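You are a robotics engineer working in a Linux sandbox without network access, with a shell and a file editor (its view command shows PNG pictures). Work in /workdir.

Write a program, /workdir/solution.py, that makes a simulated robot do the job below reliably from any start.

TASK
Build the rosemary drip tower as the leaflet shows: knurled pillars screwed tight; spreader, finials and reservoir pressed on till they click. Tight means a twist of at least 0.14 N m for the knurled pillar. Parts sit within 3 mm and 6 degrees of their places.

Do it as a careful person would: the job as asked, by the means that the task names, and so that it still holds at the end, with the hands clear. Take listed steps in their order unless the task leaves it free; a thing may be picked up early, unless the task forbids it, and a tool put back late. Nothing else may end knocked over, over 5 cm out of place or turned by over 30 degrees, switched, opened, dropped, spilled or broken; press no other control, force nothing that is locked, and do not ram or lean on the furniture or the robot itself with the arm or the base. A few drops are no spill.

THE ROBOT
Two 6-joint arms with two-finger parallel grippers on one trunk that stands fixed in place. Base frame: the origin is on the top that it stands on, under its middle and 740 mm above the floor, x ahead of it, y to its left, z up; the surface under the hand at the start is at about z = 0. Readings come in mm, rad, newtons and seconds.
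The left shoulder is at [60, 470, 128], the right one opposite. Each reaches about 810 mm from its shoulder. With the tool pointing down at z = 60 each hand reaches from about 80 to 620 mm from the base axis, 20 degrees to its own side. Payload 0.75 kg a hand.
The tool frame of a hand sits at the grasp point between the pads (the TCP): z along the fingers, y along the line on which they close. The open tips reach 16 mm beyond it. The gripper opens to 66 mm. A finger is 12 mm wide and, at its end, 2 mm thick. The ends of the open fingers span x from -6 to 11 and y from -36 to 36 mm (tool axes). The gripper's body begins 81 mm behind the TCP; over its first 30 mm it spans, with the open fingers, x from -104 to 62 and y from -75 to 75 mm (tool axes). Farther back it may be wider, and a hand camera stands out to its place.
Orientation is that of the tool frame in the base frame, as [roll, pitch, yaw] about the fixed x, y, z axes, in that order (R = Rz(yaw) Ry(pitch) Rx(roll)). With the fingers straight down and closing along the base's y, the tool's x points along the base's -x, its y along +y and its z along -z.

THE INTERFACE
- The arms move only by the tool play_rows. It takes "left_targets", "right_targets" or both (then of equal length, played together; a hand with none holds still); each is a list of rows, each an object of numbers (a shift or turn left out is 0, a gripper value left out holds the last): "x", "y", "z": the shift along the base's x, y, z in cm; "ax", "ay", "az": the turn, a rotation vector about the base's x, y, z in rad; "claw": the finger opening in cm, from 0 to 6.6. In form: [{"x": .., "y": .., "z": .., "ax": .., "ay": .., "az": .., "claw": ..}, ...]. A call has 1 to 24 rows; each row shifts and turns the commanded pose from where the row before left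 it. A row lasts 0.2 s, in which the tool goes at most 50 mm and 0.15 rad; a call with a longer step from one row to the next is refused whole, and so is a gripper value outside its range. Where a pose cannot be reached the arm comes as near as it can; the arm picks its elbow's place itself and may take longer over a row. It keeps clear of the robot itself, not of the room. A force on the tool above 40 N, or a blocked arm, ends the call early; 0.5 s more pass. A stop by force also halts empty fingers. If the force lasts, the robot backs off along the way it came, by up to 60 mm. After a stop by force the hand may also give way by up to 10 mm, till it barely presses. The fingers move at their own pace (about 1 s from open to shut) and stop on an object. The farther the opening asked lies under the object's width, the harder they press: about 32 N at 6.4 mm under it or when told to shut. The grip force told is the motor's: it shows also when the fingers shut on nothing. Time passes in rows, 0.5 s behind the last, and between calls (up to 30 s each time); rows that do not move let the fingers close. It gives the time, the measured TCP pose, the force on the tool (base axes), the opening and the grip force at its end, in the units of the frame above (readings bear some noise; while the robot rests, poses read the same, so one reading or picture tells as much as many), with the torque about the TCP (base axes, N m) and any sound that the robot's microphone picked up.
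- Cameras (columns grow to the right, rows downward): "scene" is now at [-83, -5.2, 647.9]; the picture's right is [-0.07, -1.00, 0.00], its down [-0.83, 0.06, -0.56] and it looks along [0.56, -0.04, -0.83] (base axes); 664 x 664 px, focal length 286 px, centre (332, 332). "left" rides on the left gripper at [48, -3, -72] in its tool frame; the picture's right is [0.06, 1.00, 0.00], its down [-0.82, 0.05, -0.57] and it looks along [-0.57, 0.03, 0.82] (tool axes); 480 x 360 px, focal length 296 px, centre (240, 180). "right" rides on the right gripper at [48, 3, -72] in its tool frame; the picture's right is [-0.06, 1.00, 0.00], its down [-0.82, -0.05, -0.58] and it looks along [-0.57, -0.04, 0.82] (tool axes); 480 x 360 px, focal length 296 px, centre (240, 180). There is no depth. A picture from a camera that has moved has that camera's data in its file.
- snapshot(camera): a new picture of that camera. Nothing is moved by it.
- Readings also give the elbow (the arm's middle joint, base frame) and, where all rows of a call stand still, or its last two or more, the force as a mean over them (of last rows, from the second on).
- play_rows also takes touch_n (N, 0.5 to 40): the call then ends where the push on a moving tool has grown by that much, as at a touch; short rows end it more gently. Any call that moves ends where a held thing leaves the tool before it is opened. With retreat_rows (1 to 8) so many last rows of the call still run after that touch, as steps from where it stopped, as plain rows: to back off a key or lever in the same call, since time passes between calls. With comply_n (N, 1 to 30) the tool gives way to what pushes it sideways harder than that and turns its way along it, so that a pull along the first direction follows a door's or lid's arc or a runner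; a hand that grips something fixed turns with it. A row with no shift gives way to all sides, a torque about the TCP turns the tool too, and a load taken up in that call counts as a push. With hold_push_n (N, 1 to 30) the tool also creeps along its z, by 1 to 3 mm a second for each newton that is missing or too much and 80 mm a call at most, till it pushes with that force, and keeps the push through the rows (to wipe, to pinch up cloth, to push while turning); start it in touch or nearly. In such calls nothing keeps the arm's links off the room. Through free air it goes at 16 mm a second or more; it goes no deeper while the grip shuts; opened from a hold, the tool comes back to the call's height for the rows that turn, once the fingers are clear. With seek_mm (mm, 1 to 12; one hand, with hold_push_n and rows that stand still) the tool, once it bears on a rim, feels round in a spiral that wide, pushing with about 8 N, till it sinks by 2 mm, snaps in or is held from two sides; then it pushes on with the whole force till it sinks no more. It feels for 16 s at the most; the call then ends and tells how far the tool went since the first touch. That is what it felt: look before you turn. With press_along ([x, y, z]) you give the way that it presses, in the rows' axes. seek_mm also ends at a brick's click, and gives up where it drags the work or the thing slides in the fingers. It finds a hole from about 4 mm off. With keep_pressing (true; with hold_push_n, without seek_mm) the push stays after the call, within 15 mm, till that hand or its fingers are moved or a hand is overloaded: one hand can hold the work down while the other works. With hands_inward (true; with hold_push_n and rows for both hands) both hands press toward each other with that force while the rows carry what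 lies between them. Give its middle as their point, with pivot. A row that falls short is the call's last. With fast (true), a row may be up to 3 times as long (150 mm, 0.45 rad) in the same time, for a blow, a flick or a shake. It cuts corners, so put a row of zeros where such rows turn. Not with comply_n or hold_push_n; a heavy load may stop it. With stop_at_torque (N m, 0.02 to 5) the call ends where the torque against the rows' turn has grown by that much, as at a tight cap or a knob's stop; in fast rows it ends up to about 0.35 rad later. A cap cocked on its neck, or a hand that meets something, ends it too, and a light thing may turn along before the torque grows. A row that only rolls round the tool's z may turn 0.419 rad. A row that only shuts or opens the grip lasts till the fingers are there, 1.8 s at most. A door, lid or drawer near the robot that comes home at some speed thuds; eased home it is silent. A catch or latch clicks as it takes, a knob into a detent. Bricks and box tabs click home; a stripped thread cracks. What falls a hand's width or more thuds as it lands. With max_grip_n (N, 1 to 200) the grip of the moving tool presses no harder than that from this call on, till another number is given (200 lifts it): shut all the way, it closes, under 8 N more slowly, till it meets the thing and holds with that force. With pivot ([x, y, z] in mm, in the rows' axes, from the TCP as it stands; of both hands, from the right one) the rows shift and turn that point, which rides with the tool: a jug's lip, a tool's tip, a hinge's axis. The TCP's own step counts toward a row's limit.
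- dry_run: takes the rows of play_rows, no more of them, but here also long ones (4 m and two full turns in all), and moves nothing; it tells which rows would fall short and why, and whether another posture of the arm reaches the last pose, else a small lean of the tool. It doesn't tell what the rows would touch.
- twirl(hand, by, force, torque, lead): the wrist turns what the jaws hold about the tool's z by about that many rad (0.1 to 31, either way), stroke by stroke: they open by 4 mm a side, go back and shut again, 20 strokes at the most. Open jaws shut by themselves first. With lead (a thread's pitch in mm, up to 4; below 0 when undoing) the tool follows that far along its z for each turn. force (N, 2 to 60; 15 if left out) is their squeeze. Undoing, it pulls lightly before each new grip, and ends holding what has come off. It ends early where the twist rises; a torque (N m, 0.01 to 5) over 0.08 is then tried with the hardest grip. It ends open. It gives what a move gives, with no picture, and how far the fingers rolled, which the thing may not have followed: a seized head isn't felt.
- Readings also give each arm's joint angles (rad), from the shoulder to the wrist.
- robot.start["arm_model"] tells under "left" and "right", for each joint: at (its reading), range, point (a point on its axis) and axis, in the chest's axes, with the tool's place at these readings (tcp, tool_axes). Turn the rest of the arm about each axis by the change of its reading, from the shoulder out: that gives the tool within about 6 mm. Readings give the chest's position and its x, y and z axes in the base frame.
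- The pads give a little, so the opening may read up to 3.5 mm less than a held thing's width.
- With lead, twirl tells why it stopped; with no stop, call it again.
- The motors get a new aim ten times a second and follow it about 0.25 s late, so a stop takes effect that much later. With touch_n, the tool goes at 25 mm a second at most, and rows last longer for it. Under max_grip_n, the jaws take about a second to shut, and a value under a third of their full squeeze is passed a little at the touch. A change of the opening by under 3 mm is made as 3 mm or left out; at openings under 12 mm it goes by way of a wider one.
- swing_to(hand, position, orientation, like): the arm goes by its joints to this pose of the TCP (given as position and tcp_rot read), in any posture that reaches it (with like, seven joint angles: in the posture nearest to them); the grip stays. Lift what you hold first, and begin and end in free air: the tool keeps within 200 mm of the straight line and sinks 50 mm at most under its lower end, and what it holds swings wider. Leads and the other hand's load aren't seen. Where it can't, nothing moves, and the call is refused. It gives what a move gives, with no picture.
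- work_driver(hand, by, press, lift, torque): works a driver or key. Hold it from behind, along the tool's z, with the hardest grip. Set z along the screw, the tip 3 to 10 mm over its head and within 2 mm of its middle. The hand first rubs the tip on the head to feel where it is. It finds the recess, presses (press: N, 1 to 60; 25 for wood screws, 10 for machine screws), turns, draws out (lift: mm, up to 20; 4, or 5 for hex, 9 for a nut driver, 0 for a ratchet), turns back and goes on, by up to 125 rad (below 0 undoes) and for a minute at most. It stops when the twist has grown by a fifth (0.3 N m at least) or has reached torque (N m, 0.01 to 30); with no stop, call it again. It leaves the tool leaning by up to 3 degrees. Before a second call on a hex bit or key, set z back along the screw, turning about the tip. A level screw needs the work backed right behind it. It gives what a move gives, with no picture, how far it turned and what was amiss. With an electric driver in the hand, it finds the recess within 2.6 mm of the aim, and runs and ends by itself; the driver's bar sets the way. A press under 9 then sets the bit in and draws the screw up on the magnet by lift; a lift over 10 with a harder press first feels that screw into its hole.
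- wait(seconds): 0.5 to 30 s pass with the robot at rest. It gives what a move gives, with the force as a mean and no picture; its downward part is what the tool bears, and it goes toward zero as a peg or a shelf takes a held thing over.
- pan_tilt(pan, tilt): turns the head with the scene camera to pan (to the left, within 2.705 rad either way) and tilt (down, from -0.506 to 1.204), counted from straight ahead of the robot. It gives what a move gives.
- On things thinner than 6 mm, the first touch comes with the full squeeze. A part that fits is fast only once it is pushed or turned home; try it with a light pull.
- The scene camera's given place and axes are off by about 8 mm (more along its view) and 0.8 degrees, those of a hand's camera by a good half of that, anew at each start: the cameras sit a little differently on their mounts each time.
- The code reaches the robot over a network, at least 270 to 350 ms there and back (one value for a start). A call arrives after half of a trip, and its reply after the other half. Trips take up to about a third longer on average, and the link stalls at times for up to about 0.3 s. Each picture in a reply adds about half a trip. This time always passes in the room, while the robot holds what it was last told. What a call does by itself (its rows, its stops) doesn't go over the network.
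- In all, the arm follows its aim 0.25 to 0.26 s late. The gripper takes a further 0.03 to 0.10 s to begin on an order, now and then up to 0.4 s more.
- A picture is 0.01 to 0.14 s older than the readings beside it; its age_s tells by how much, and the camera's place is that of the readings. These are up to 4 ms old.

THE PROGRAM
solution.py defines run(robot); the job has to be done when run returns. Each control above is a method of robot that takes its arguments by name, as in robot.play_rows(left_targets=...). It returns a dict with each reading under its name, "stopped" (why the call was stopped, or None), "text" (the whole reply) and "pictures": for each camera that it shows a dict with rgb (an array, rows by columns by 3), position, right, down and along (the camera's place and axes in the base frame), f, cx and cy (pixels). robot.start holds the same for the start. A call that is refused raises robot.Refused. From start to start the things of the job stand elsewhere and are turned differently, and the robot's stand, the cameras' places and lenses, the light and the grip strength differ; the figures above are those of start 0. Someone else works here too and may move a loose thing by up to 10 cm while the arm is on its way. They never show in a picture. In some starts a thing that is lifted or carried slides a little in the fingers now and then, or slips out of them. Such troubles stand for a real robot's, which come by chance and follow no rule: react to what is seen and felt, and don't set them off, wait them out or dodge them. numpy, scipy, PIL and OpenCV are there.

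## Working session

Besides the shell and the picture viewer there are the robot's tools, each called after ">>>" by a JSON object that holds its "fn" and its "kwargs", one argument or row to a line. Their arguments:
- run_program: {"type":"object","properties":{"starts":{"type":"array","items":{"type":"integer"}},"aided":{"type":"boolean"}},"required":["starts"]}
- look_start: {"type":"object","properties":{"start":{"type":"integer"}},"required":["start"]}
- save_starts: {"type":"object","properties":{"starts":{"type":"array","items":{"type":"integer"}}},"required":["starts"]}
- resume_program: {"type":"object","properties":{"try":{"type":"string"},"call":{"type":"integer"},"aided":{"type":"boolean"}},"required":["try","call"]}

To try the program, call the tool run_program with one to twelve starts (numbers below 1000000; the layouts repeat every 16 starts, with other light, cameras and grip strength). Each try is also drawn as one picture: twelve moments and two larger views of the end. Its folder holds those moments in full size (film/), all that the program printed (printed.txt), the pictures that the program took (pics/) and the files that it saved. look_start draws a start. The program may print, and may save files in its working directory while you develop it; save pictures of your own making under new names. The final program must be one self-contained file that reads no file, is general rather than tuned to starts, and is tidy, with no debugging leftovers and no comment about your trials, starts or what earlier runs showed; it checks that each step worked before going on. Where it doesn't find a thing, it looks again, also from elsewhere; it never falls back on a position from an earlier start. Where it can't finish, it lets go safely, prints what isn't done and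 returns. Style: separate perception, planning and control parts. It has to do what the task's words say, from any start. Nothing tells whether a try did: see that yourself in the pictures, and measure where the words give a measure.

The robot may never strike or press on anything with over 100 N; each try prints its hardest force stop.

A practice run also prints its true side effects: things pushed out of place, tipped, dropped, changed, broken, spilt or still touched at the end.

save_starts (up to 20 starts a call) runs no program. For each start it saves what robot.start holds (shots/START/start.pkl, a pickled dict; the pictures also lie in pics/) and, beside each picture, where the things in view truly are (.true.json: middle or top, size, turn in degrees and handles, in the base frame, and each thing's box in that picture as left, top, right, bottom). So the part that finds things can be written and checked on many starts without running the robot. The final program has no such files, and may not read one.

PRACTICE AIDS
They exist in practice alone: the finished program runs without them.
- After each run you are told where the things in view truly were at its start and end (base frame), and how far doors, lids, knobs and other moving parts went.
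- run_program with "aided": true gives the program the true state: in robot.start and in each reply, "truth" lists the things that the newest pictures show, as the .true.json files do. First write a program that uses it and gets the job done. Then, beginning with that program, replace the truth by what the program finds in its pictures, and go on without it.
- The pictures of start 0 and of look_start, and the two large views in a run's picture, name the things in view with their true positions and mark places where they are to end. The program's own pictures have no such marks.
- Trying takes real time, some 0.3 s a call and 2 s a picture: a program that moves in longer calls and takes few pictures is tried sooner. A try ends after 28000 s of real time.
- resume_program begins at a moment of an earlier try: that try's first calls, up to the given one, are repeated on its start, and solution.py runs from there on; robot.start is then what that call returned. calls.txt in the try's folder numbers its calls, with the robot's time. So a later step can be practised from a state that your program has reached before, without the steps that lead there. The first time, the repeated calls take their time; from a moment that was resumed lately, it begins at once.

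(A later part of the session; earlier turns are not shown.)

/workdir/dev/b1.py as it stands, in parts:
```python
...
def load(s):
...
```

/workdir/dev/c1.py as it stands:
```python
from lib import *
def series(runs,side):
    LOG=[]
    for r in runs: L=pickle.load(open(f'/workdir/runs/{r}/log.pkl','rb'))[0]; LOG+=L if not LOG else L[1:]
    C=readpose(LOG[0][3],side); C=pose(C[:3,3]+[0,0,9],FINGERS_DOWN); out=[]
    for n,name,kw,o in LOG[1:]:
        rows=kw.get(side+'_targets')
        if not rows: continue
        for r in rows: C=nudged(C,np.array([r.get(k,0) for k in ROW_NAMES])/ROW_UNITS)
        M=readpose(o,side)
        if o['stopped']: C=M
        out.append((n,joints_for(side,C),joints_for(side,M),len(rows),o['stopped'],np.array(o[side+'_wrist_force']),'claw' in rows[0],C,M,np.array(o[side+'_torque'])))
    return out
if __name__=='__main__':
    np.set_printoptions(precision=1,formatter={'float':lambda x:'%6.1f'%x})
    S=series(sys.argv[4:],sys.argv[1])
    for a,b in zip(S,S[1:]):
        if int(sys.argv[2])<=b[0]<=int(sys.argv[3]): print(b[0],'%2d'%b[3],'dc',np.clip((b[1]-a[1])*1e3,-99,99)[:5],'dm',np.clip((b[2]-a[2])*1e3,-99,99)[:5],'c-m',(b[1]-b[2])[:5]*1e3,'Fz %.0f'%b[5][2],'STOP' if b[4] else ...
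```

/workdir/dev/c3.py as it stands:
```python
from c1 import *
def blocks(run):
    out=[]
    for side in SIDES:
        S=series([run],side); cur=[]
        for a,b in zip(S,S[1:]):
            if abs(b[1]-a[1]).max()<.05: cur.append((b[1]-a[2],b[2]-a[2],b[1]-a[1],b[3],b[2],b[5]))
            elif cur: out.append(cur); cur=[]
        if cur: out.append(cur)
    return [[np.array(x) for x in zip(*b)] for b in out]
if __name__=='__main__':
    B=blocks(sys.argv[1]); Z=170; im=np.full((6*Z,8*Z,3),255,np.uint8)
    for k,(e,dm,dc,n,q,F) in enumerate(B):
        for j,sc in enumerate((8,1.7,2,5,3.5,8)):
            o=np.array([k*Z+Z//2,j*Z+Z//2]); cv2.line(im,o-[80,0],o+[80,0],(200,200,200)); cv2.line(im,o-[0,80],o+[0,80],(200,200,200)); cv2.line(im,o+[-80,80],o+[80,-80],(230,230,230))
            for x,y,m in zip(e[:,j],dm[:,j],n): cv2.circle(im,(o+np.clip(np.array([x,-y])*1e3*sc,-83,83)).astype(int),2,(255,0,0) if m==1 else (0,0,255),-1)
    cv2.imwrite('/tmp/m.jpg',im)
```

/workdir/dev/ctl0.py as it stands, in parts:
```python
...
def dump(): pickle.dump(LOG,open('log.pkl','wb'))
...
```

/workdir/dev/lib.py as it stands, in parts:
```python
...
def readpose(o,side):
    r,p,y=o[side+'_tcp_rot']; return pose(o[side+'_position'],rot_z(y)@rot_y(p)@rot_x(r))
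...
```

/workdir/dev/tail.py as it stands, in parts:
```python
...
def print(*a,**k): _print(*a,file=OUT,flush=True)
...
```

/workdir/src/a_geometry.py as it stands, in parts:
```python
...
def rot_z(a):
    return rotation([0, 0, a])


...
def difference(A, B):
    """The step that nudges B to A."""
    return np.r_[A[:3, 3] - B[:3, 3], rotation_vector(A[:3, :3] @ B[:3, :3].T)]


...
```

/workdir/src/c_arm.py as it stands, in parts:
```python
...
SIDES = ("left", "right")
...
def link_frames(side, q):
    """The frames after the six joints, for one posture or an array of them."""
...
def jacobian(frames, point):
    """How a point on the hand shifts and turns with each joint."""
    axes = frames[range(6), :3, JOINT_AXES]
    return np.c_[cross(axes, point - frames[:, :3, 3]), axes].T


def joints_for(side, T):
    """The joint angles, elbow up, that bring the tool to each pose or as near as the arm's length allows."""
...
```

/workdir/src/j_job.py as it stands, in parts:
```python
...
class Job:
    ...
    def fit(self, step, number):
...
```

View /tmp/m.jpg

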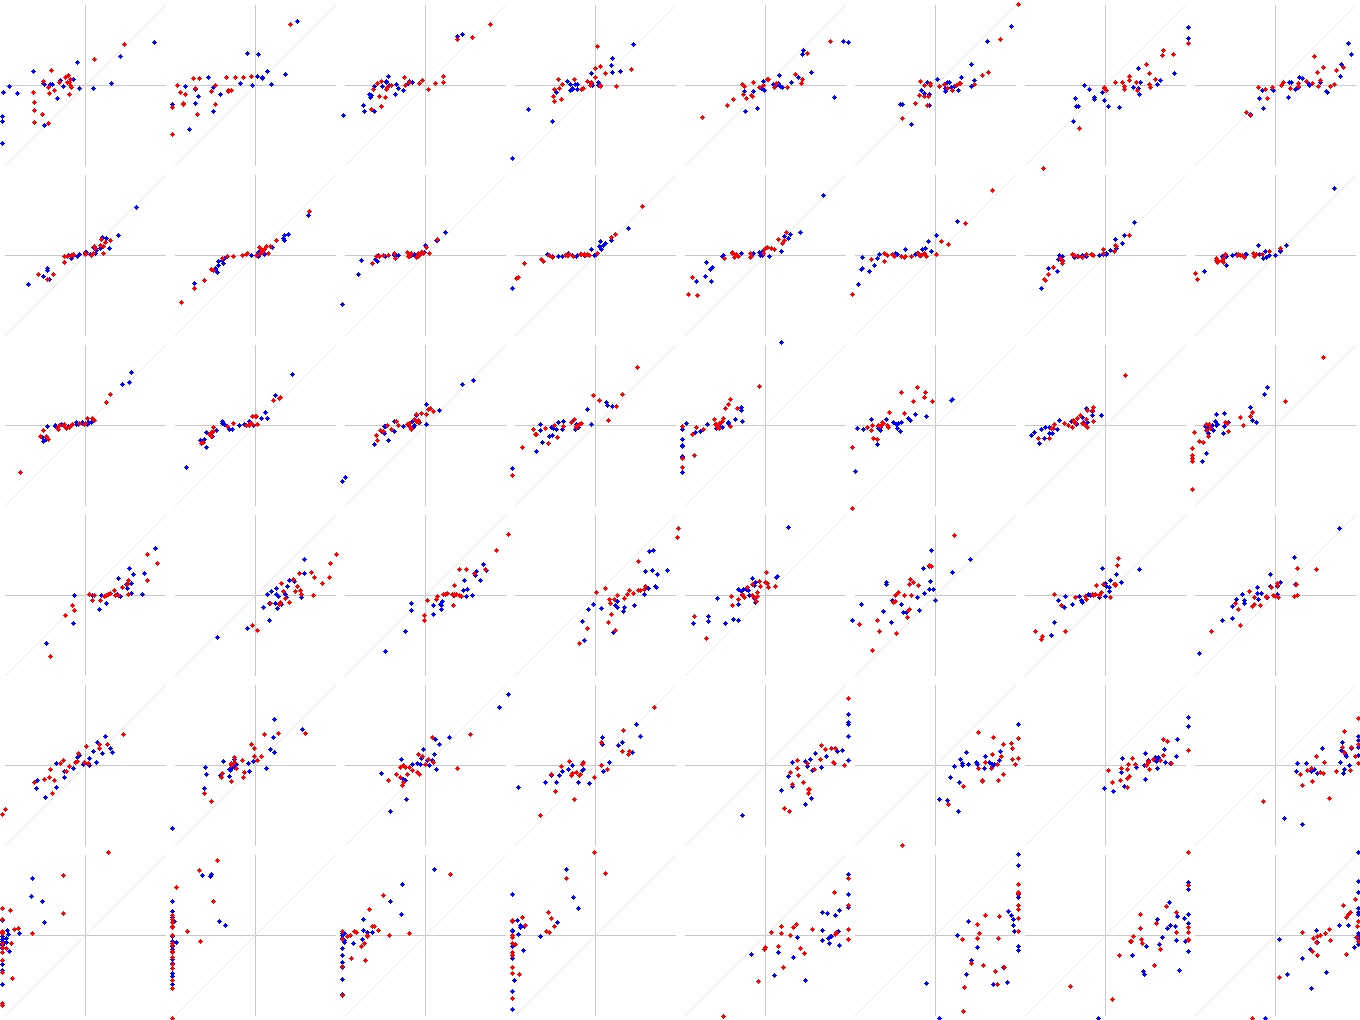

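```bash
cd /workdir/dev && cat > c4.py <<'E'
from c3 import *
from scipy.optimize import least_squares
np.set_printoptions(precision=1,formatter={'float':lambda x:'%5.1f'%x})
def model(e,c,b,k): u=e-c; return k*np.clip(u,-b,b)+u-np.clip(u,-b,b)
R=[];DC=[];FIT=[]
for run in ('015_start0','015_start1','015_start2','015_start4'):
    for i,(e,dm,dc,n,q,F) in enumerate(blocks(run)):
        P=[];res=[]
        for j in range(6):
            x,y=e[:,j]*1e3,dm[:,j]*1e3
            r=least_squares(lambda p:model(x,p[0],p[1],[.15,.06,.15,.15,.15,.15][j])-y,[np.mean(x-y),[3,15,9,3,5,2][j]],loss='soft_l1'); P.append(r.x); res.append(r.fun)
        P=np.array(P); res=np.array(res).T; R.append(res); DC.append(dc*1e3); FIT.append((run,i,q.mean(0),P))
        if run[-1] in '02' or i in(2,6): print(run[-1],i,'c',P[:,0],'b',P[:,1],'rms',res.std(0),'Fz',F[:,2].min(),F[:,2].max())
pickle.dump(FIT,open('/tmp/fit.pkl','wb'))
R=np.vstack(R); DC=np.vstack(DC); print(np.corrcoef(R.T).round(2)*10); print('auto',[round(np.corrcoef(R[1:,j],R[:-1,j])[0,1],2) for j in range(6)])
print('vs dc'); print(np.linalg.lstsq(np.c_[DC[1:],DC[:-1]],R[1:],rcond=None)[0].T*10)
big=np.linalg.norm(DC,axis=1)>12; print(R[big].std(0),R[~big].std(0))
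E
python3 c4.py
```

```text
0 0 c [ -3.3  -3.9  -6.8   4.2  -3.6 -10.3] b [  6.3   8.7   8.4   3.5   4.7   2.2] rms [  1.7   2.6   1.8   1.7   2.4   2.6] Fz -7.2 6.4
0 1 c [ -4.1  -4.7  -9.4   6.7  -4.0 -12.7] b [  4.3  11.6   9.4   2.4   4.3   0.9] rms [  1.6   1.6   2.0   2.1   2.9   3.4] Fz -6.2 5.6
0 2 c [ -2.6 -14.3 -10.0   5.2  -0.3  -8.8] b [  3.2  13.2   8.7   1.8   6.3   3.2] rms [  1.0   1.6   2.6   1.7   3.7   2.0] Fz -7.0 5.9
0 3 c [ -1.7 -16.5 -13.5   6.6  -2.3 -10.2] b [  2.5  17.6  12.4   1.6   6.9   3.5] rms [  1.2   1.4   4.0   2.8   3.5   2.5] Fz -6.8 5.8
0 4 c [  0.7 -10.6 -27.5  -4.5  14.8   6.0] b [  3.7  13.7   8.8   3.0   4.1   4.0] rms [  1.5   2.9   4.8   2.2   4.1   2.2] Fz -9.1 9.0
0 5 c [  1.4 -19.2 -24.2  -5.4  15.9   7.6] b [  2.4  16.6  10.6   2.2   6.4   1.2] rms [  1.1   2.9   6.6   3.3   3.6   3.5] Fz -6.5 4.7
0 6 c [  2.8 -10.2 -20.1  -2.9  11.3   7.3] b [  3.5  12.4   9.7   2.9   4.5   3.2] rms [  1.3   1.9   2.7   1.9   2.8   2.5] Fz -6.2 5.4
0 7 c [  3.1 -15.6 -23.4  -1.6  15.4   8.8] b [  3.7  16.8   8.3   4.1   6.4   3.0] rms [  1.0   1.9   4.5   1.8   4.2   2.3] Fz -6.1 5.5
1 2 c [ -6.8 -10.4 -15.8  13.8   7.8 -13.8] b [  3.4  15.8   6.7   2.0   2.1   3.9] rms [  0.8   1.1   2.4   1.7   2.7   1.8] Fz -5.4 4.9
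1 6 c [ -0.5 -12.9 -24.0   0.3  17.7   1.4] b [  3.2  11.2   5.8   3.0   3.0   2.7] rms [  1.2   1.8   2.4   1.8   2.8   2.1] Fz -6.2 6.1
2 0 c [  1.7  -8.0 -19.1  -1.2  14.9   2.2] b [  2.8   7.4   8.9   2.7   2.9   2.6] rms [  1.3   1.6   1.2   1.6   1.8   2.1] Fz -6.6 5.3
2 1 c [  0.4 -12.3 -19.9  -0.9  15.2   2.2] b [  4.0   9.8   7.1   2.7   4.3   5.2] rms [  1.1   1.5   1.7   1.7   2.6   3.1] Fz -4.4 4.2
2 2 c [  0.5 -16.9 -22.0  -0.7  16.6   0.4] b [  2.9  15.3   4.9   3.5   1.9   2.3] rms [  0.8   1.4   2.6   1.7   3.3   1.6] Fz -5.2 4.2
2 3 c [ -0.0 -17.1 -25.2  -0.4  15.1   1.6] b [  2.6  15.5   7.2   2.6   1.5   2.7] rms [  0.8   1.4   3.0   1.9   3.8   2.4] Fz -5.1 5.5
2 4 c [  1.0  -9.1 -38.6  -1.0  22.5   4.2] b [  3.9  13.9   9.1   3.6   2.3   4.1] rms [  1.0   1.9   3.4   2.4   3.2   2.2] Fz -9.3 9.7
2 5 c [  0.6 -19.2 -33.4  -0.9  21.9   3.9] b [  2.9  16.0   8.7   5.0   1.3   3.5] rms [  0.7   1.4   4.0   3.3   3.5   3.5] Fz -7.8 5.9
2 6 c [  1.0 -11.5 -30.3  -1.2  20.3   2.8] b [  3.6  13.2   7.8   2.8   2.3   2.6] rms [  1.2   1.9   2.6   1.9   2.8   2.0] Fz -7.6 6.5
2 7 c [  1.4 -14.5 -36.2  -1.4  24.6   3.7] b [  4.0  16.4   6.5   3.0   4.7   3.1] rms [  1.0   1.8   3.5   1.8   3.7   2.4] Fz -7.3 5.0
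4 2 c [ -1.8 -20.5  -7.0   3.0   4.3  -9.3] b [  4.0  14.9   8.8   3.8   8.0   3.3] rms [  1.2   1.1   2.5   1.7   3.1   1.8] Fz -6.3 4.8
4 6 c [  1.1 -13.3 -16.8  -3.7   9.1   9.0] b [  3.5  12.8   8.0   2.1   6.2   1.3] rms [  0.8   2.0   2.8   1.7   3.6   2.8] Fz -6.6 6.3
[[ 10.0   0.2  -0.0  -4.7  -0.2   4.4]
 [  0.2  10.0  -4.8  -0.2   4.1   0.6]
 [ -0.0  -4.8  10.0   0.0  -5.7  -0.4]
 [ -4.7  -0.2   0.0  10.0   0.3  -5.0]
 [ -0.2   4.1  -5.7   0.3  10.0  -0.3]
 [  4.4   0.6  -0.4  -5.0  -0.3  10.0]]
auto [np.float64(0.03), np.float64(0.09), np.float64(0.13), np.float64(-0.06), np.float64(0.01), np.float64(-0.04)]
vs dc
[[ -0.2   0.0   0.0  -0.3   0.0   0.1  -0.5   0.0  -0.0   0.1   0.0  -0.1]
 [ -0.0   0.2   0.1  -0.2   0.1   0.4  -0.2  -0.2  -0.1  -0.1   0.0  -0.0]
 [  0.2  -0.2  -0.1   0.0  -0.5  -0.4   0.1   0.1  -0.1   0.2  -0.2  -0.2]
 [  0.7   0.0   0.0   0.3  -0.2  -0.3   0.1   0.0   0.0  -0.4  -0.2   0.0]
 [ -0.5   0.3   0.6  -0.1   0.8   0.6  -0.3  -0.1  -0.1  -0.1  -0.6   0.2]
 [ -0.1  -0.2  -0.1  -0.4  -0.1   0.3   0.2   0.1   0.0  -0.1   0.0  -0.4]]
[  1.1   1.9   3.5   2.2   3.5   2.6] [  1.1   1.7   2.8   2.1   3.1   2.6]
```

```bash
cd /workdir/dev && cat > c5.py <<'E'
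from c1 import *
np.set_printoptions(precision=1,formatter={'float':lambda x:'%5.1f'%x})
S=series(['015_start2'],'left')
S=S[92:136]
c=np.array([s[1] for s in S])*1e3; m=np.array([s[2] for s in S])*1e3
H=200; im=np.full((6*H,1400,3),255,np.uint8); x=np.linspace(10,1390,len(S))
for j,sc in enumerate((7,1.7,2,5,3.5,6)):
    for v,col in ((c[:,j],(255,0,0)),(m[:,j],(0,0,255))):
        P=np.c_[x,j*H+H/2-(v-v.mean())*sc].astype(np.int32); cv2.polylines(im,[P],False,col,1,cv2.LINE_AA)
        for p in P: cv2.circle(im,p,2,col,-1)
cv2.imwrite('/tmp/m.jpg',im)
E
python3 c5.py; cat ../runs/008_start0/printed.txt | head -24 | cut -c1-150
```

```text
y.5 20.1
[[-0.1 -0.2  0.  -0.1 -0.2 -0.3 -0.4 -0.5 -0.6 -0.7 -0.1 -0.1 -0.4 -0.5]
 [ 0.1  0.1  0.1  0.1  0.2  0.5  0.6  0.6  2.7  2.8  3.2  3.2  4.5  4.5]
 [ 0.1  0.1  0.2  0.1  0.1  0.2  0.2  0.2  0.1  0.1  0.3  0.3  0.6  0.7]]
y2 31.3
[[ 0.1  0.  -0.2 -0.2 -0.5 -0.6 -0.6 -0.9 -1.  -1.5]
 [ 2.5  3.9  5.5  8.1 10.3 13.  14.7 15.9 18.1 20.5]
 [-0.2 -0.3 -0.6 -0.5 -0.3 -0.4 -0.4 -0.2 -0.2 -0.3]]
zero 38.2
[[ 0.   0.  -0.1 -0.1 -0.1 -0.1]
 [ 0.   0.   0.   0.1  0.1  0.1]
 [ 0.1  0.1  0.2  0.3  0.3  0.4]]
y2 4rows 55.4
[[ 0.2  0.1 -0.1  0.  -0.2 -0.1 -0.4 -0.4 -0.6 -0.3]
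 [ 1.6  4.8  6.   7.   8.8 11.4 13.8 16.  18.3 19.7]
 [ 0.3  0.5  0.3  0.8  0.7  0.8  1.1  1.4  1.4  1.5]]
z-3 66.5
[[  0.5   0.4   0.6   0.5   0.8   0.1   0.3   0.1   1.    0.4]
 [  0.2   0.3   0.5   0.8   0.7   0.6   0.8   1.    1.1   1.3]
 [  0.   -3.6  -5.8  -8.1 -10.3 -14.2 -17.2 -19.1 -22.  -24.9]]
z-3 touch 77.8
[[  0.   -0.3  -0.6  -0.6  -0.9   0.1  -0.2  -0.5   0.5   0. ]
 [  0.3   0.2   0.3   0.6   0.1   0.5   0.4   0.3   0.5   0.1]
 [ -2.8  -5.5  -9.  -11.6 -15.1 -17.5 -20.4 -23.1 -26.6 -29.3]]
```

View /tmp/m.jpg

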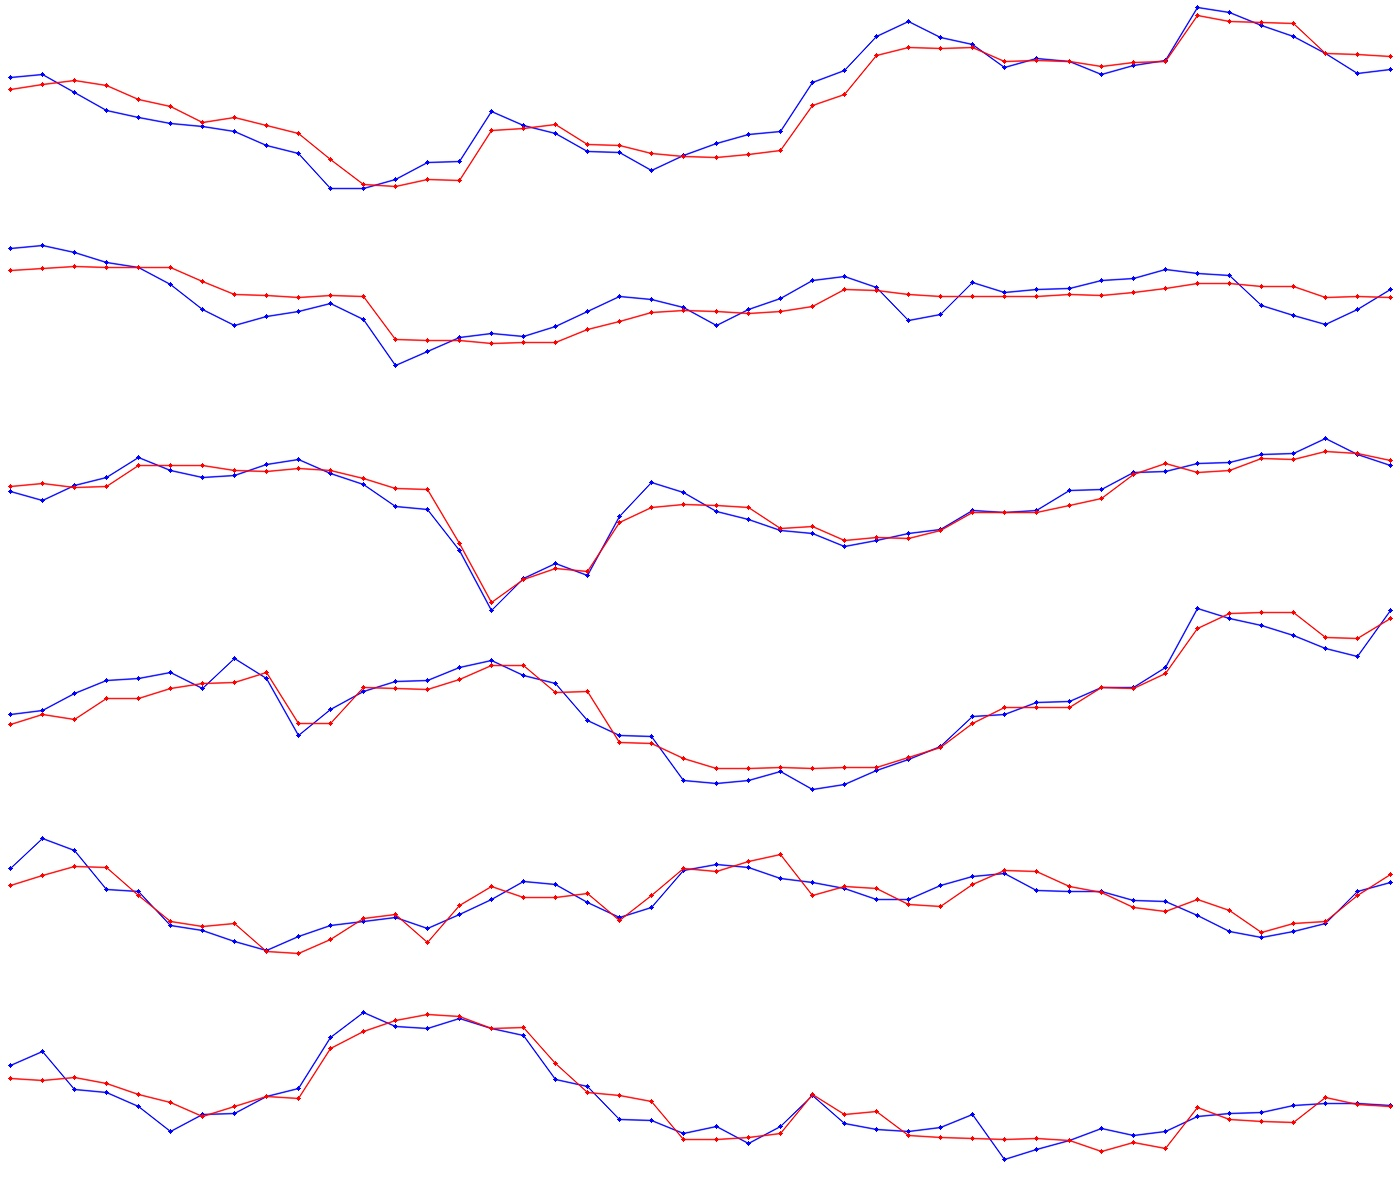

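```bash
cd /workdir/dev && cat > c6.py <<'E'
from c1 import *
from scipy.spatial.transform import Rotation as Ro
FIT=pickle.load(open('/tmp/fit.pkl','rb')); K=np.array([.15,.06,.15,.15,.15,.15])
def model(e,c,b,k): u=e-c; return k*np.clip(u,-b,b)+u-np.clip(u,-b,b)
BL=[];i=0
for run in ('015_start0','015_start1','015_start2','015_start4'):
    for side in SIDES:
        S=series([run],side); cur=[]
        for a,b in list(zip(S,S[1:]))+[(None,None)]:
            if a and abs(b[1]-a[1]).max()<.05:
                P=FIT[i][3]; res=(b[2]-a[2])*1e3-model((b[1]-a[2])*1e3,P[:,0],P[:,1],K); F=link_frames(side,b[2]); J=jacobian(F,F[-1][:3,3])
                cur.append(np.r_[J@res/1e3,b[7][:3,3],Ro.from_matrix(b[7][:3,:3]).as_euler('xyz'),difference(b[7],a[7]),b[1],res])
            elif cur: BL.append(np.array(cur)); cur=[]; i+=1
pickle.dump(BL,open('/tmp/bl.pkl','wb'))
A=np.vstack(BL); print('cart rms',A[:,:3].std(0),A[:,3:6].std(0)*1e3); print(np.corrcoef(A[:,:6].T))
for name,o,ro in (('abs',6,0),('step',12,0),('joint',18,24)):
  for k in range(6):
    per=np.geomspace(.3,6,600)*(1 if k<3 and name!='joint' else .004); rs=[ro+k] if k not in(3,4) or name!='abs' else [3,4]
    pw=[np.mean([abs((np.exp(2j*np.pi*b[:,o+k]/p)*(b[:,r]-b[:,r].mean())).sum())**2/len(b)/b[:,r].var() for b in ([A] if name=='step' else BL) for r in rs]) for p in per]
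    print(name,k,round(per[np.argmax(pw)],4),round(max(pw),1))
E
python3 c6.py
```

```text
cart rms [0.49 0.56 1.03] [3.12 2.31 2.17]
[[ 1.   -0.02  0.23  0.02 -0.48 -0.08]
 [-0.02  1.    0.08  0.64 -0.01  0.07]
 [ 0.23  0.08  1.    0.3  -0.49 -0.  ]
 [ 0.02  0.64  0.3   1.   -0.15 -0.02]
 [-0.48 -0.01 -0.49 -0.15  1.    0.05]
 [-0.08  0.07 -0.   -0.02  0.05  1.  ]]
abs 0 4.2917 1.7
abs 1 0.3186 1.4
abs 2 0.4194 1.5
abs 3 0.0013 1.5
abs 4 0.008 1.5
abs 5 0.0016 1.6
step 0 0.897 4.6
step 1 0.7876 5.0
step 2 1.6347 7.5
step 3 0.024 15.0
step 4 0.004 5.4
step 5 0.0048 3.4
joint 0 0.0031 1.5
joint 1 0.0016 1.5
joint 2 0.0026 1.5
joint 3 0.0016 1.3
joint 4 0.0015 1.4
joint 5 0.002 1.4
```

```bash
cd /workdir/dev && cat > c7.py <<'E'
from c1 import *
FIT=pickle.load(open('/tmp/fit.pkl','rb')); K=np.array([.15,.06,.15,.15,.15,.15])
def model(e,c,b,k): u=e-c; return k*np.clip(u,-b,b)+u-np.clip(u,-b,b)
BL=[]
for run in ('015_start0','015_start1','015_start2','015_start4'):
    for side in SIDES:
        S=series([run],side); cur=[]
        for a,b in list(zip(S,S[1:]))+[(None,None)]:
            if a and abs(b[1]-a[1]).max()<.05:
                F=link_frames(side,b[1]); cur.append((a[1],b[1],a[2],b[2],jacobian(F,F[-1][:3,3])))
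            elif cur: BL.append(cur); cur=[]
C0,C1,M0,M1,J=[np.array([[s[k] for s in b] for b in BL]) for k in range(5)]; P=np.array([f[3] for f in FIT])
def eff(tp,tr,n):
    E=np.zeros_like(C1); e=C0[:,0].copy()
    for t in range(C1.shape[1]):
        for k in range(1,n+1):
            c=C0[:,t]+(C1[:,t]-C0[:,t])*k/n; d=np.einsum('bij,bj->bi',J[:,t],c-e)
            go=(np.linalg.norm(d[:,:3],axis=1)>tp)|(np.linalg.norm(d[:,3:],axis=1)>tr); e[go]=c[go]
        E[:,t]=e
    return E
def resid(E): return (M1-M0)*1e3-model((E-M0)*1e3,P[:,None,:,0],P[:,None,:,1],K)
if __name__=='__main__':
  print(resid(C1).std((0,1)))
  R=[(np.abs(resid(eff(tp,tr,n))).mean(),tp,tr,n) for tp in (0,.5,1,1.5,2,3,4,5) for tr in (.002,.005,.0087,.01,.0175,.02,.03) for n in (1,2,3,4,5)]
  for r in sorted(R)[:8]: print(r,resid(eff(*r[1:])).std((0,1)))
  print(R[0])
E
python3 c7.py
```

```text
[1.12 1.83 3.23 2.13 3.29 2.61]
(np.float64(1.7229881865168113), 0.5, 0.002, 5) [1.13 1.85 3.23 2.12 3.27 2.6 ]
(np.float64(1.7237660506795194), 0.5, 0.002, 3) [1.12 1.84 3.23 2.12 3.29 2.6 ]
(np.float64(1.7246617170510692), 0.5, 0.005, 3) [1.12 1.84 3.23 2.13 3.28 2.6 ]
(np.float64(1.7246617170510692), 0.5, 0.0087, 3) [1.12 1.84 3.23 2.13 3.28 2.6 ]
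(np.float64(1.7246617170510692), 0.5, 0.01, 3) [1.12 1.84 3.23 2.13 3.28 2.6 ]
(np.float64(1.7246617170510692), 0.5, 0.0175, 3) [1.12 1.84 3.23 2.13 3.28 2.6 ]
(np.float64(1.7246617170510692), 0.5, 0.02, 3) [1.12 1.84 3.23 2.13 3.28 2.6 ]
(np.float64(1.7246617170510692), 0.5, 0.03, 3) [1.12 1.84 3.23 2.13 3.28 2.6 ]
(np.float64(1.7273470211289597), 0, 0.002, 1)
```

```bash
cd /workdir/dev && python3 - <<'E'
from c7 import *
np.set_printoptions(precision=1,formatter={'float':lambda x:'%5.1f'%x})
L=pickle.load(open('/workdir/runs/015_start2/log.pkl','rb'))[0]
D=[joints_for('left',readpose(o,'left'))-np.array(o['left_joint angles'])[[0,1,3,4,5,6]]*[-1,1,1,-1,1,-1] for n,_,_,o in L[5:170]]
print(np.std(D,0)*1e3)
R=resid(C1); b=18
for t in range(22,44): print('dcart',J[b,t]@(C1-C0)[b,t]*[1,1,1,1e3,1e3,1e3],'dc',(C1-C0)[b,t]*1e3,'dm',(M1-M0)[b,t]*1e3,'lead',(C1-M1)[b,t]*1e3-P[b,:,0])
X=np.einsum('btij,btj->bti',J,C1-C0); sp=np.linalg.norm(X[...,:3],axis=2); sr=np.linalg.norm(X[...,3:],axis=2)*1e3
for lo,hi in((0,2),(2,3),(3,5),(5,8),(8,30)): m=(sp>lo)&(sp<hi); print('pos',lo,hi,m.sum(),R[m].std(0))
for lo,hi in((0,4),(4,7),(7,12),(12,20),(20,90)): m=(sr>lo)&(sr<hi); print('rot',lo,hi,m.sum(),R[m].std(0))
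E
```

```text
[  0.8   0.8   1.0   0.8   1.0   1.0]
dcart [  1.1  -0.5   7.7 -15.6  -8.3   0.4] dc [  1.6 -10.3  -9.2  -0.5   1.8   1.2] dm [ -0.1  -0.0  -0.3  -2.0  -0.7   0.0] lead [  1.7  -6.5  -2.8  -2.4   1.4   2.3]
dcart [  1.4  -0.9  -3.2   3.9   1.7   4.1] dc [  1.3   9.2  -4.0   0.6  -1.0  -2.8] dm [  0.4  -1.6  -1.2  -0.0   2.8   0.4] lead [  2.6   4.2  -5.6  -1.8  -2.3  -0.9]
dcart [  1.5  -1.6  -1.1  -1.5  -3.0  -2.3] dc [  0.4   6.2  -6.0   1.7  -3.1   2.7] dm [  0.6   1.5 -10.6   0.1   2.2   0.6] lead [  2.4   8.9  -0.9  -0.2  -7.6   1.3]
dcart [  2.9   0.5  -4.8   5.6   7.1   1.9] dc [  7.1  10.9  -1.5  -3.5  -1.0   5.2] dm [  6.5   2.8   1.1  -0.1 -11.8   6.6] lead [  3.0  17.1  -3.4  -3.6   3.2  -0.1]
dcart [  1.8  -1.0   0.7  -4.4  -3.5   6.4] dc [  1.7   2.6  -6.3   1.0  -1.9  -4.7] dm [  1.6  10.0  -6.7   0.0   2.6  -3.4] lead [  3.1   9.6  -3.1  -2.7  -1.3  -1.4]
dcart [  2.3   1.7   2.2  -4.3  -5.6   5.7] dc [  4.8  -6.5   2.9   2.7  -3.0  -0.9] dm [  5.5  -0.8   1.5  -0.0  -0.8   0.5] lead [  2.3   3.9  -1.7   0.1  -3.5  -2.8]
dcart [  0.4   2.2   8.4 -13.0 -10.1   2.6] dc [  2.2 -19.6   3.4   2.1  -0.1  -0.4] dm [  1.1  -2.1  -0.5   2.2  -4.4  -4.0] lead [  3.4 -13.6   2.3   0.0   0.7   0.8]
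dcart [ -1.0   0.6  -2.4   9.7   2.6  -3.0] dc [ -2.2   3.7   2.0   2.6   4.0   0.7] dm [ -0.2  -1.2   3.9   2.0  -0.6  -0.3] lead [  1.3  -8.7   0.4   0.7   5.4   1.8]
dcart [ -0.3   1.9 -12.0  30.1  10.6  -3.3] dc [ -1.1  18.9   9.8   6.1   2.6   2.0] dm [  0.2  -0.2   9.1   4.8   6.1  -0.1] lead [  0.0  10.4   1.1   2.0   1.9   4.0]
dcart [ -1.4  -0.6   3.4  -5.8  -3.7   4.2] dc [ -3.2  -6.4  -1.2   0.4   0.7  -7.5] dm [ -2.0   0.1  -0.1   3.1   4.1  -0.2] lead [ -1.2   3.9   0.1  -0.7  -1.6  -3.2]
dcart [  1.3  -0.2  -1.4  -0.1  -2.7  -0.6] dc [  1.2   2.3   1.0   2.3  -4.7   1.8] dm [  0.2   0.2  -0.0  -0.0  -0.2   0.2] lead [ -0.1   6.0   1.1   1.6  -6.0  -1.6]
dcart [ -1.2   1.7  -3.1   8.6   4.9  -1.8] dc [ -0.4   0.2  10.0   0.1  -0.3   1.4] dm [ -0.2   1.0   3.4   0.0  -4.4  -0.2] lead [ -0.3   5.1   7.7   1.7  -2.0  -0.0]
dcart [ -0.2  -0.2  -2.4   5.9   0.0  -3.9] dc [ -1.8   4.7   0.4   2.9  -0.0   2.0] dm [ -0.7  -0.6   3.3   4.0  -1.6  -2.0] lead [ -1.4  10.5   4.8   0.6  -0.4   3.9]
dcart [ -0.2   1.4  -3.2   6.4   3.7   2.2] dc [  1.2   1.3   8.6   0.1  -2.4  -1.1] dm [  0.6   2.0  12.3  -0.1  -4.2   1.6] lead [ -0.8   9.8   1.1   0.8   1.4   1.2]
dcart [  1.0   0.5  -2.8   6.9  -0.4  -0.1] dc [  0.8   5.5   0.5   3.8  -0.2   0.7] dm [  0.1   2.0   5.3   2.9  -1.2  -1.1] lead [ -0.2  13.3  -3.7   1.7   2.4   3.0]
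dcart [  5.1   3.2  -0.0   3.9 -11.5   4.3] dc [  7.6  -2.5   4.2  11.9  -4.3   2.5] dm [  6.5   2.9  -4.2   9.1   3.3   6.9] lead [  0.9   7.9   4.8   4.5  -5.2  -1.3]
dcart [ -0.2  -1.1   0.5  -5.8  -1.0  -1.1] dc [ -0.8  -1.2   0.2  -2.1  -4.6   0.4] dm [ -0.7   0.0   1.0   3.0  -2.9  -2.0] lead [  0.9   6.6   4.0  -0.6  -6.8   1.0]
dcart [ -1.7   0.5   7.2 -13.6  -6.5  -2.1] dc [ -1.9 -17.8   4.3  -1.4  -1.5   0.3] dm [ -0.2  -1.3   5.8   0.0  -6.5  -0.3] lead [ -0.8  -9.9   2.5  -2.0  -1.9   1.6]
dcart [ -1.2  -0.0   2.5  -4.0  -0.2  -2.6] dc [ -1.5  -5.4   0.3  -1.9   1.6   1.2] dm [ -0.1  -0.5  -0.2  -0.0   2.7  -0.0] lead [ -2.2 -14.8   3.1  -3.9  -3.0   2.9]
dcart [ -2.6   1.1   0.3   2.4   4.5  -2.6] dc [ -2.5  -5.6   7.5  -2.6   2.4   0.2] dm [ -4.4  -6.5   3.9  -5.0   0.4   4.0] lead [ -0.3 -13.9   6.6  -1.6  -1.1  -0.9]
dcart [ -1.3  -1.0  -1.8   7.9   6.5  -2.7] dc [ -2.8   8.8  -7.9  -1.6   9.2   0.1] dm [ -0.2   0.7  -1.1  -0.1   7.4  -1.1] lead [ -3.0  -5.9  -0.2  -3.2   0.8   0.2]
dcart [  2.4   0.1  -3.8  11.9  -3.9   0.6] dc [  0.5  11.7  -5.8   9.3   2.4  -0.4] dm [ -0.2  -0.4  -3.6   4.0   6.1  -0.4] lead [ -2.2   6.2  -2.3   2.2  -2.9   0.2]
pos 0 2 121 [  1.3   1.7   2.0   1.9   3.3   2.3]
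pos 2 3 239 [  1.2   1.7   2.6   1.8   2.9   2.4]
pos 3 5 439 [  1.1   1.7   2.9   2.2   3.3   2.6]
pos 5 8 281 [  1.0   1.9   3.4   2.2   3.4   2.4]
pos 8 30 328 [  1.1   2.1   4.1   2.3   3.4   3.0]
rot 0 4 96 [  1.1   1.8   2.9   1.4   2.9   2.1]
rot 4 7 232 [  1.2   1.5   2.5   2.0   3.2   2.5]
rot 7 12 403 [  1.1   1.7   3.1   2.2   3.3   2.7]
rot 12 20 393 [  1.1   1.8   3.2   2.3   3.5   2.6]
rot 20 90 284 [  1.1   2.2   4.0   2.1   3.2   2.8]
```

```bash
cd /workdir/dev
python3 - <<'E'
from c1 import *
from scipy.optimize import least_squares
FIT=pickle.load(open('/tmp/fit.pkl','rb'))
Q=np.array([f[2] for f in FIT]); P=np.array([f[3] for f in FIT])
def feats(q):
    F=link_frames('left',q); rad=rot_z(q[0])[:,0]
    return np.sin(q[1]+.2),np.sin(q[1]+q[2]),F[-1][:3,2]@rad
X=np.array([feats(q) for q in Q]); print(X[:8])
def res(p):
    out=[]
    for i,(q,x) in enumerate(zip(Q,X)):
        F=link_frames('left',q); J=jacobian(F,F[-1][:3,3]); o=p[6+i//4*6:][:6]
        off=np.linalg.solve(J,np.r_[o[:3],F[-1][:3,:3]@o[3:]/1e3])*1e3
        out.append(P[i,:,0]-off+np.array([0,p[:3]@x,p[3:5]@x[1:],0,p[5]*x[2],0]))
    return np.r_[np.ravel(out),(p[1]-p[3]*.9)*.5,(p[2]-p[4]*.9)*.5,(p[1]-p[0]*.55)*.3]
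r=least_squares(res,np.zeros(6+48)); print(r.x[:6]); print(r.x[6:].reshape(-1,6)); print(r.fun[:-3].reshape(-1,6).std(0))
for j in range(6):
    A=np.c_[np.ones(len(X)),X]; c=np.linalg.lstsq(A,P[:,j,1],rcond=None)[0]; print('band',j,c,(A@c-P[:,j,1]).std(),P[:,j,1].mean(),P[:,j,1].std())
t=X@r.x[:3]; print(np.polyfit(t,P[:,1,1],1))
for s in (0,1,2,4):
    o=pickle.load(open(f'/workdir/runs/015_start{s}/log.pkl','rb'))[0][0][3]; print(o['left_tcp_rot'],o['right_tcp_rot'],o['left_position'])
E
cat ../runs/014_start0/pics/$(ls ../runs/014_start0/pics | grep json | tail -1)
```

```text
[[-0.12  0.97 -0.03]
 [ 0.09  0.96  0.2 ]
 [ 0.59  1.    0.02]
 [ 0.61  1.    0.41]
 [ 0.43  0.98  0.39]
 [ 0.65  1.    0.65]
 [ 0.26  1.    0.17]
 [ 0.66  1.    0.17]]
[15.44  8.97  3.15  9.19  2.78  4.28]
[[  0.24  -0.53  -1.43  -4.85   1.69  -5.76]
 [ -0.52  -0.02   1.86   2.43   6.28   4.37]
 [ -0.09  -0.25  -1.59 -13.45   8.46  -5.8 ]
 [ -0.23  -0.73   4.13   0.97   4.13   2.31]
 [  0.04   0.22   3.24   0.67   4.28   0.55]
 [ -0.16   0.23   4.66   0.67   4.65   2.47]
 [ -0.46   0.68   0.39  -2.77   2.24  -6.62]
 [  0.15  -0.53   2.     3.67   3.43   8.69]]
[0.72 1.09 1.3  0.61 1.03 0.94]
band 0 [ 16.28  -0.47 -12.23  -1.45] 0.9774987452990695 3.6550654911694567 1.09732061547617
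band 1 [4.   9.35 5.41 2.24] 0.809060449289135 13.59580940436878 3.00799430828543
band 2 [ 0.61 -1.63  7.58  0.97] 1.9922013529235694 7.698445769029373 2.014640256351934
band 3 [ 5.39  0.02 -2.34 -0.17] 0.7558554889104337 3.04321371001466 0.7576388327491371
band 4 [-12.88   0.28  17.1   -1.65] 1.7432471049871878 3.711493359220973 1.7842391223590606
band 5 [ 43.44   1.66 -40.95  -2.06] 1.3869356447040988 3.137628928704413 1.476618576439773
[0.61 3.92]
[3.128, -0.011, 3.136] [-3.133, -0.009, -3.136] [349.3, 44.4, 213.4]
[3.136, -0.004, 3.136] [-3.133, -0.009, -3.14] [350.7, 37.3, 215.8]
[3.14, -0.014, -3.141] [3.141, -0.011, -3.14] [396.3, 469.6, 265.1]
[3.128, -0.01, 3.136] [-3.131, -0.009, -3.135] [336.3, 104.9, 213.2]
{"position": [215.8, 31.5, 281.4], "right": [0.956, 0.2915, 0.0353], "down": [0.1222, -0.5042, 0.855], "along": [0.2669, -0.813, -0.5175], "f": 296.3, "cx": 240.0, "cy": 180.0, "age_s": 0.082}
```

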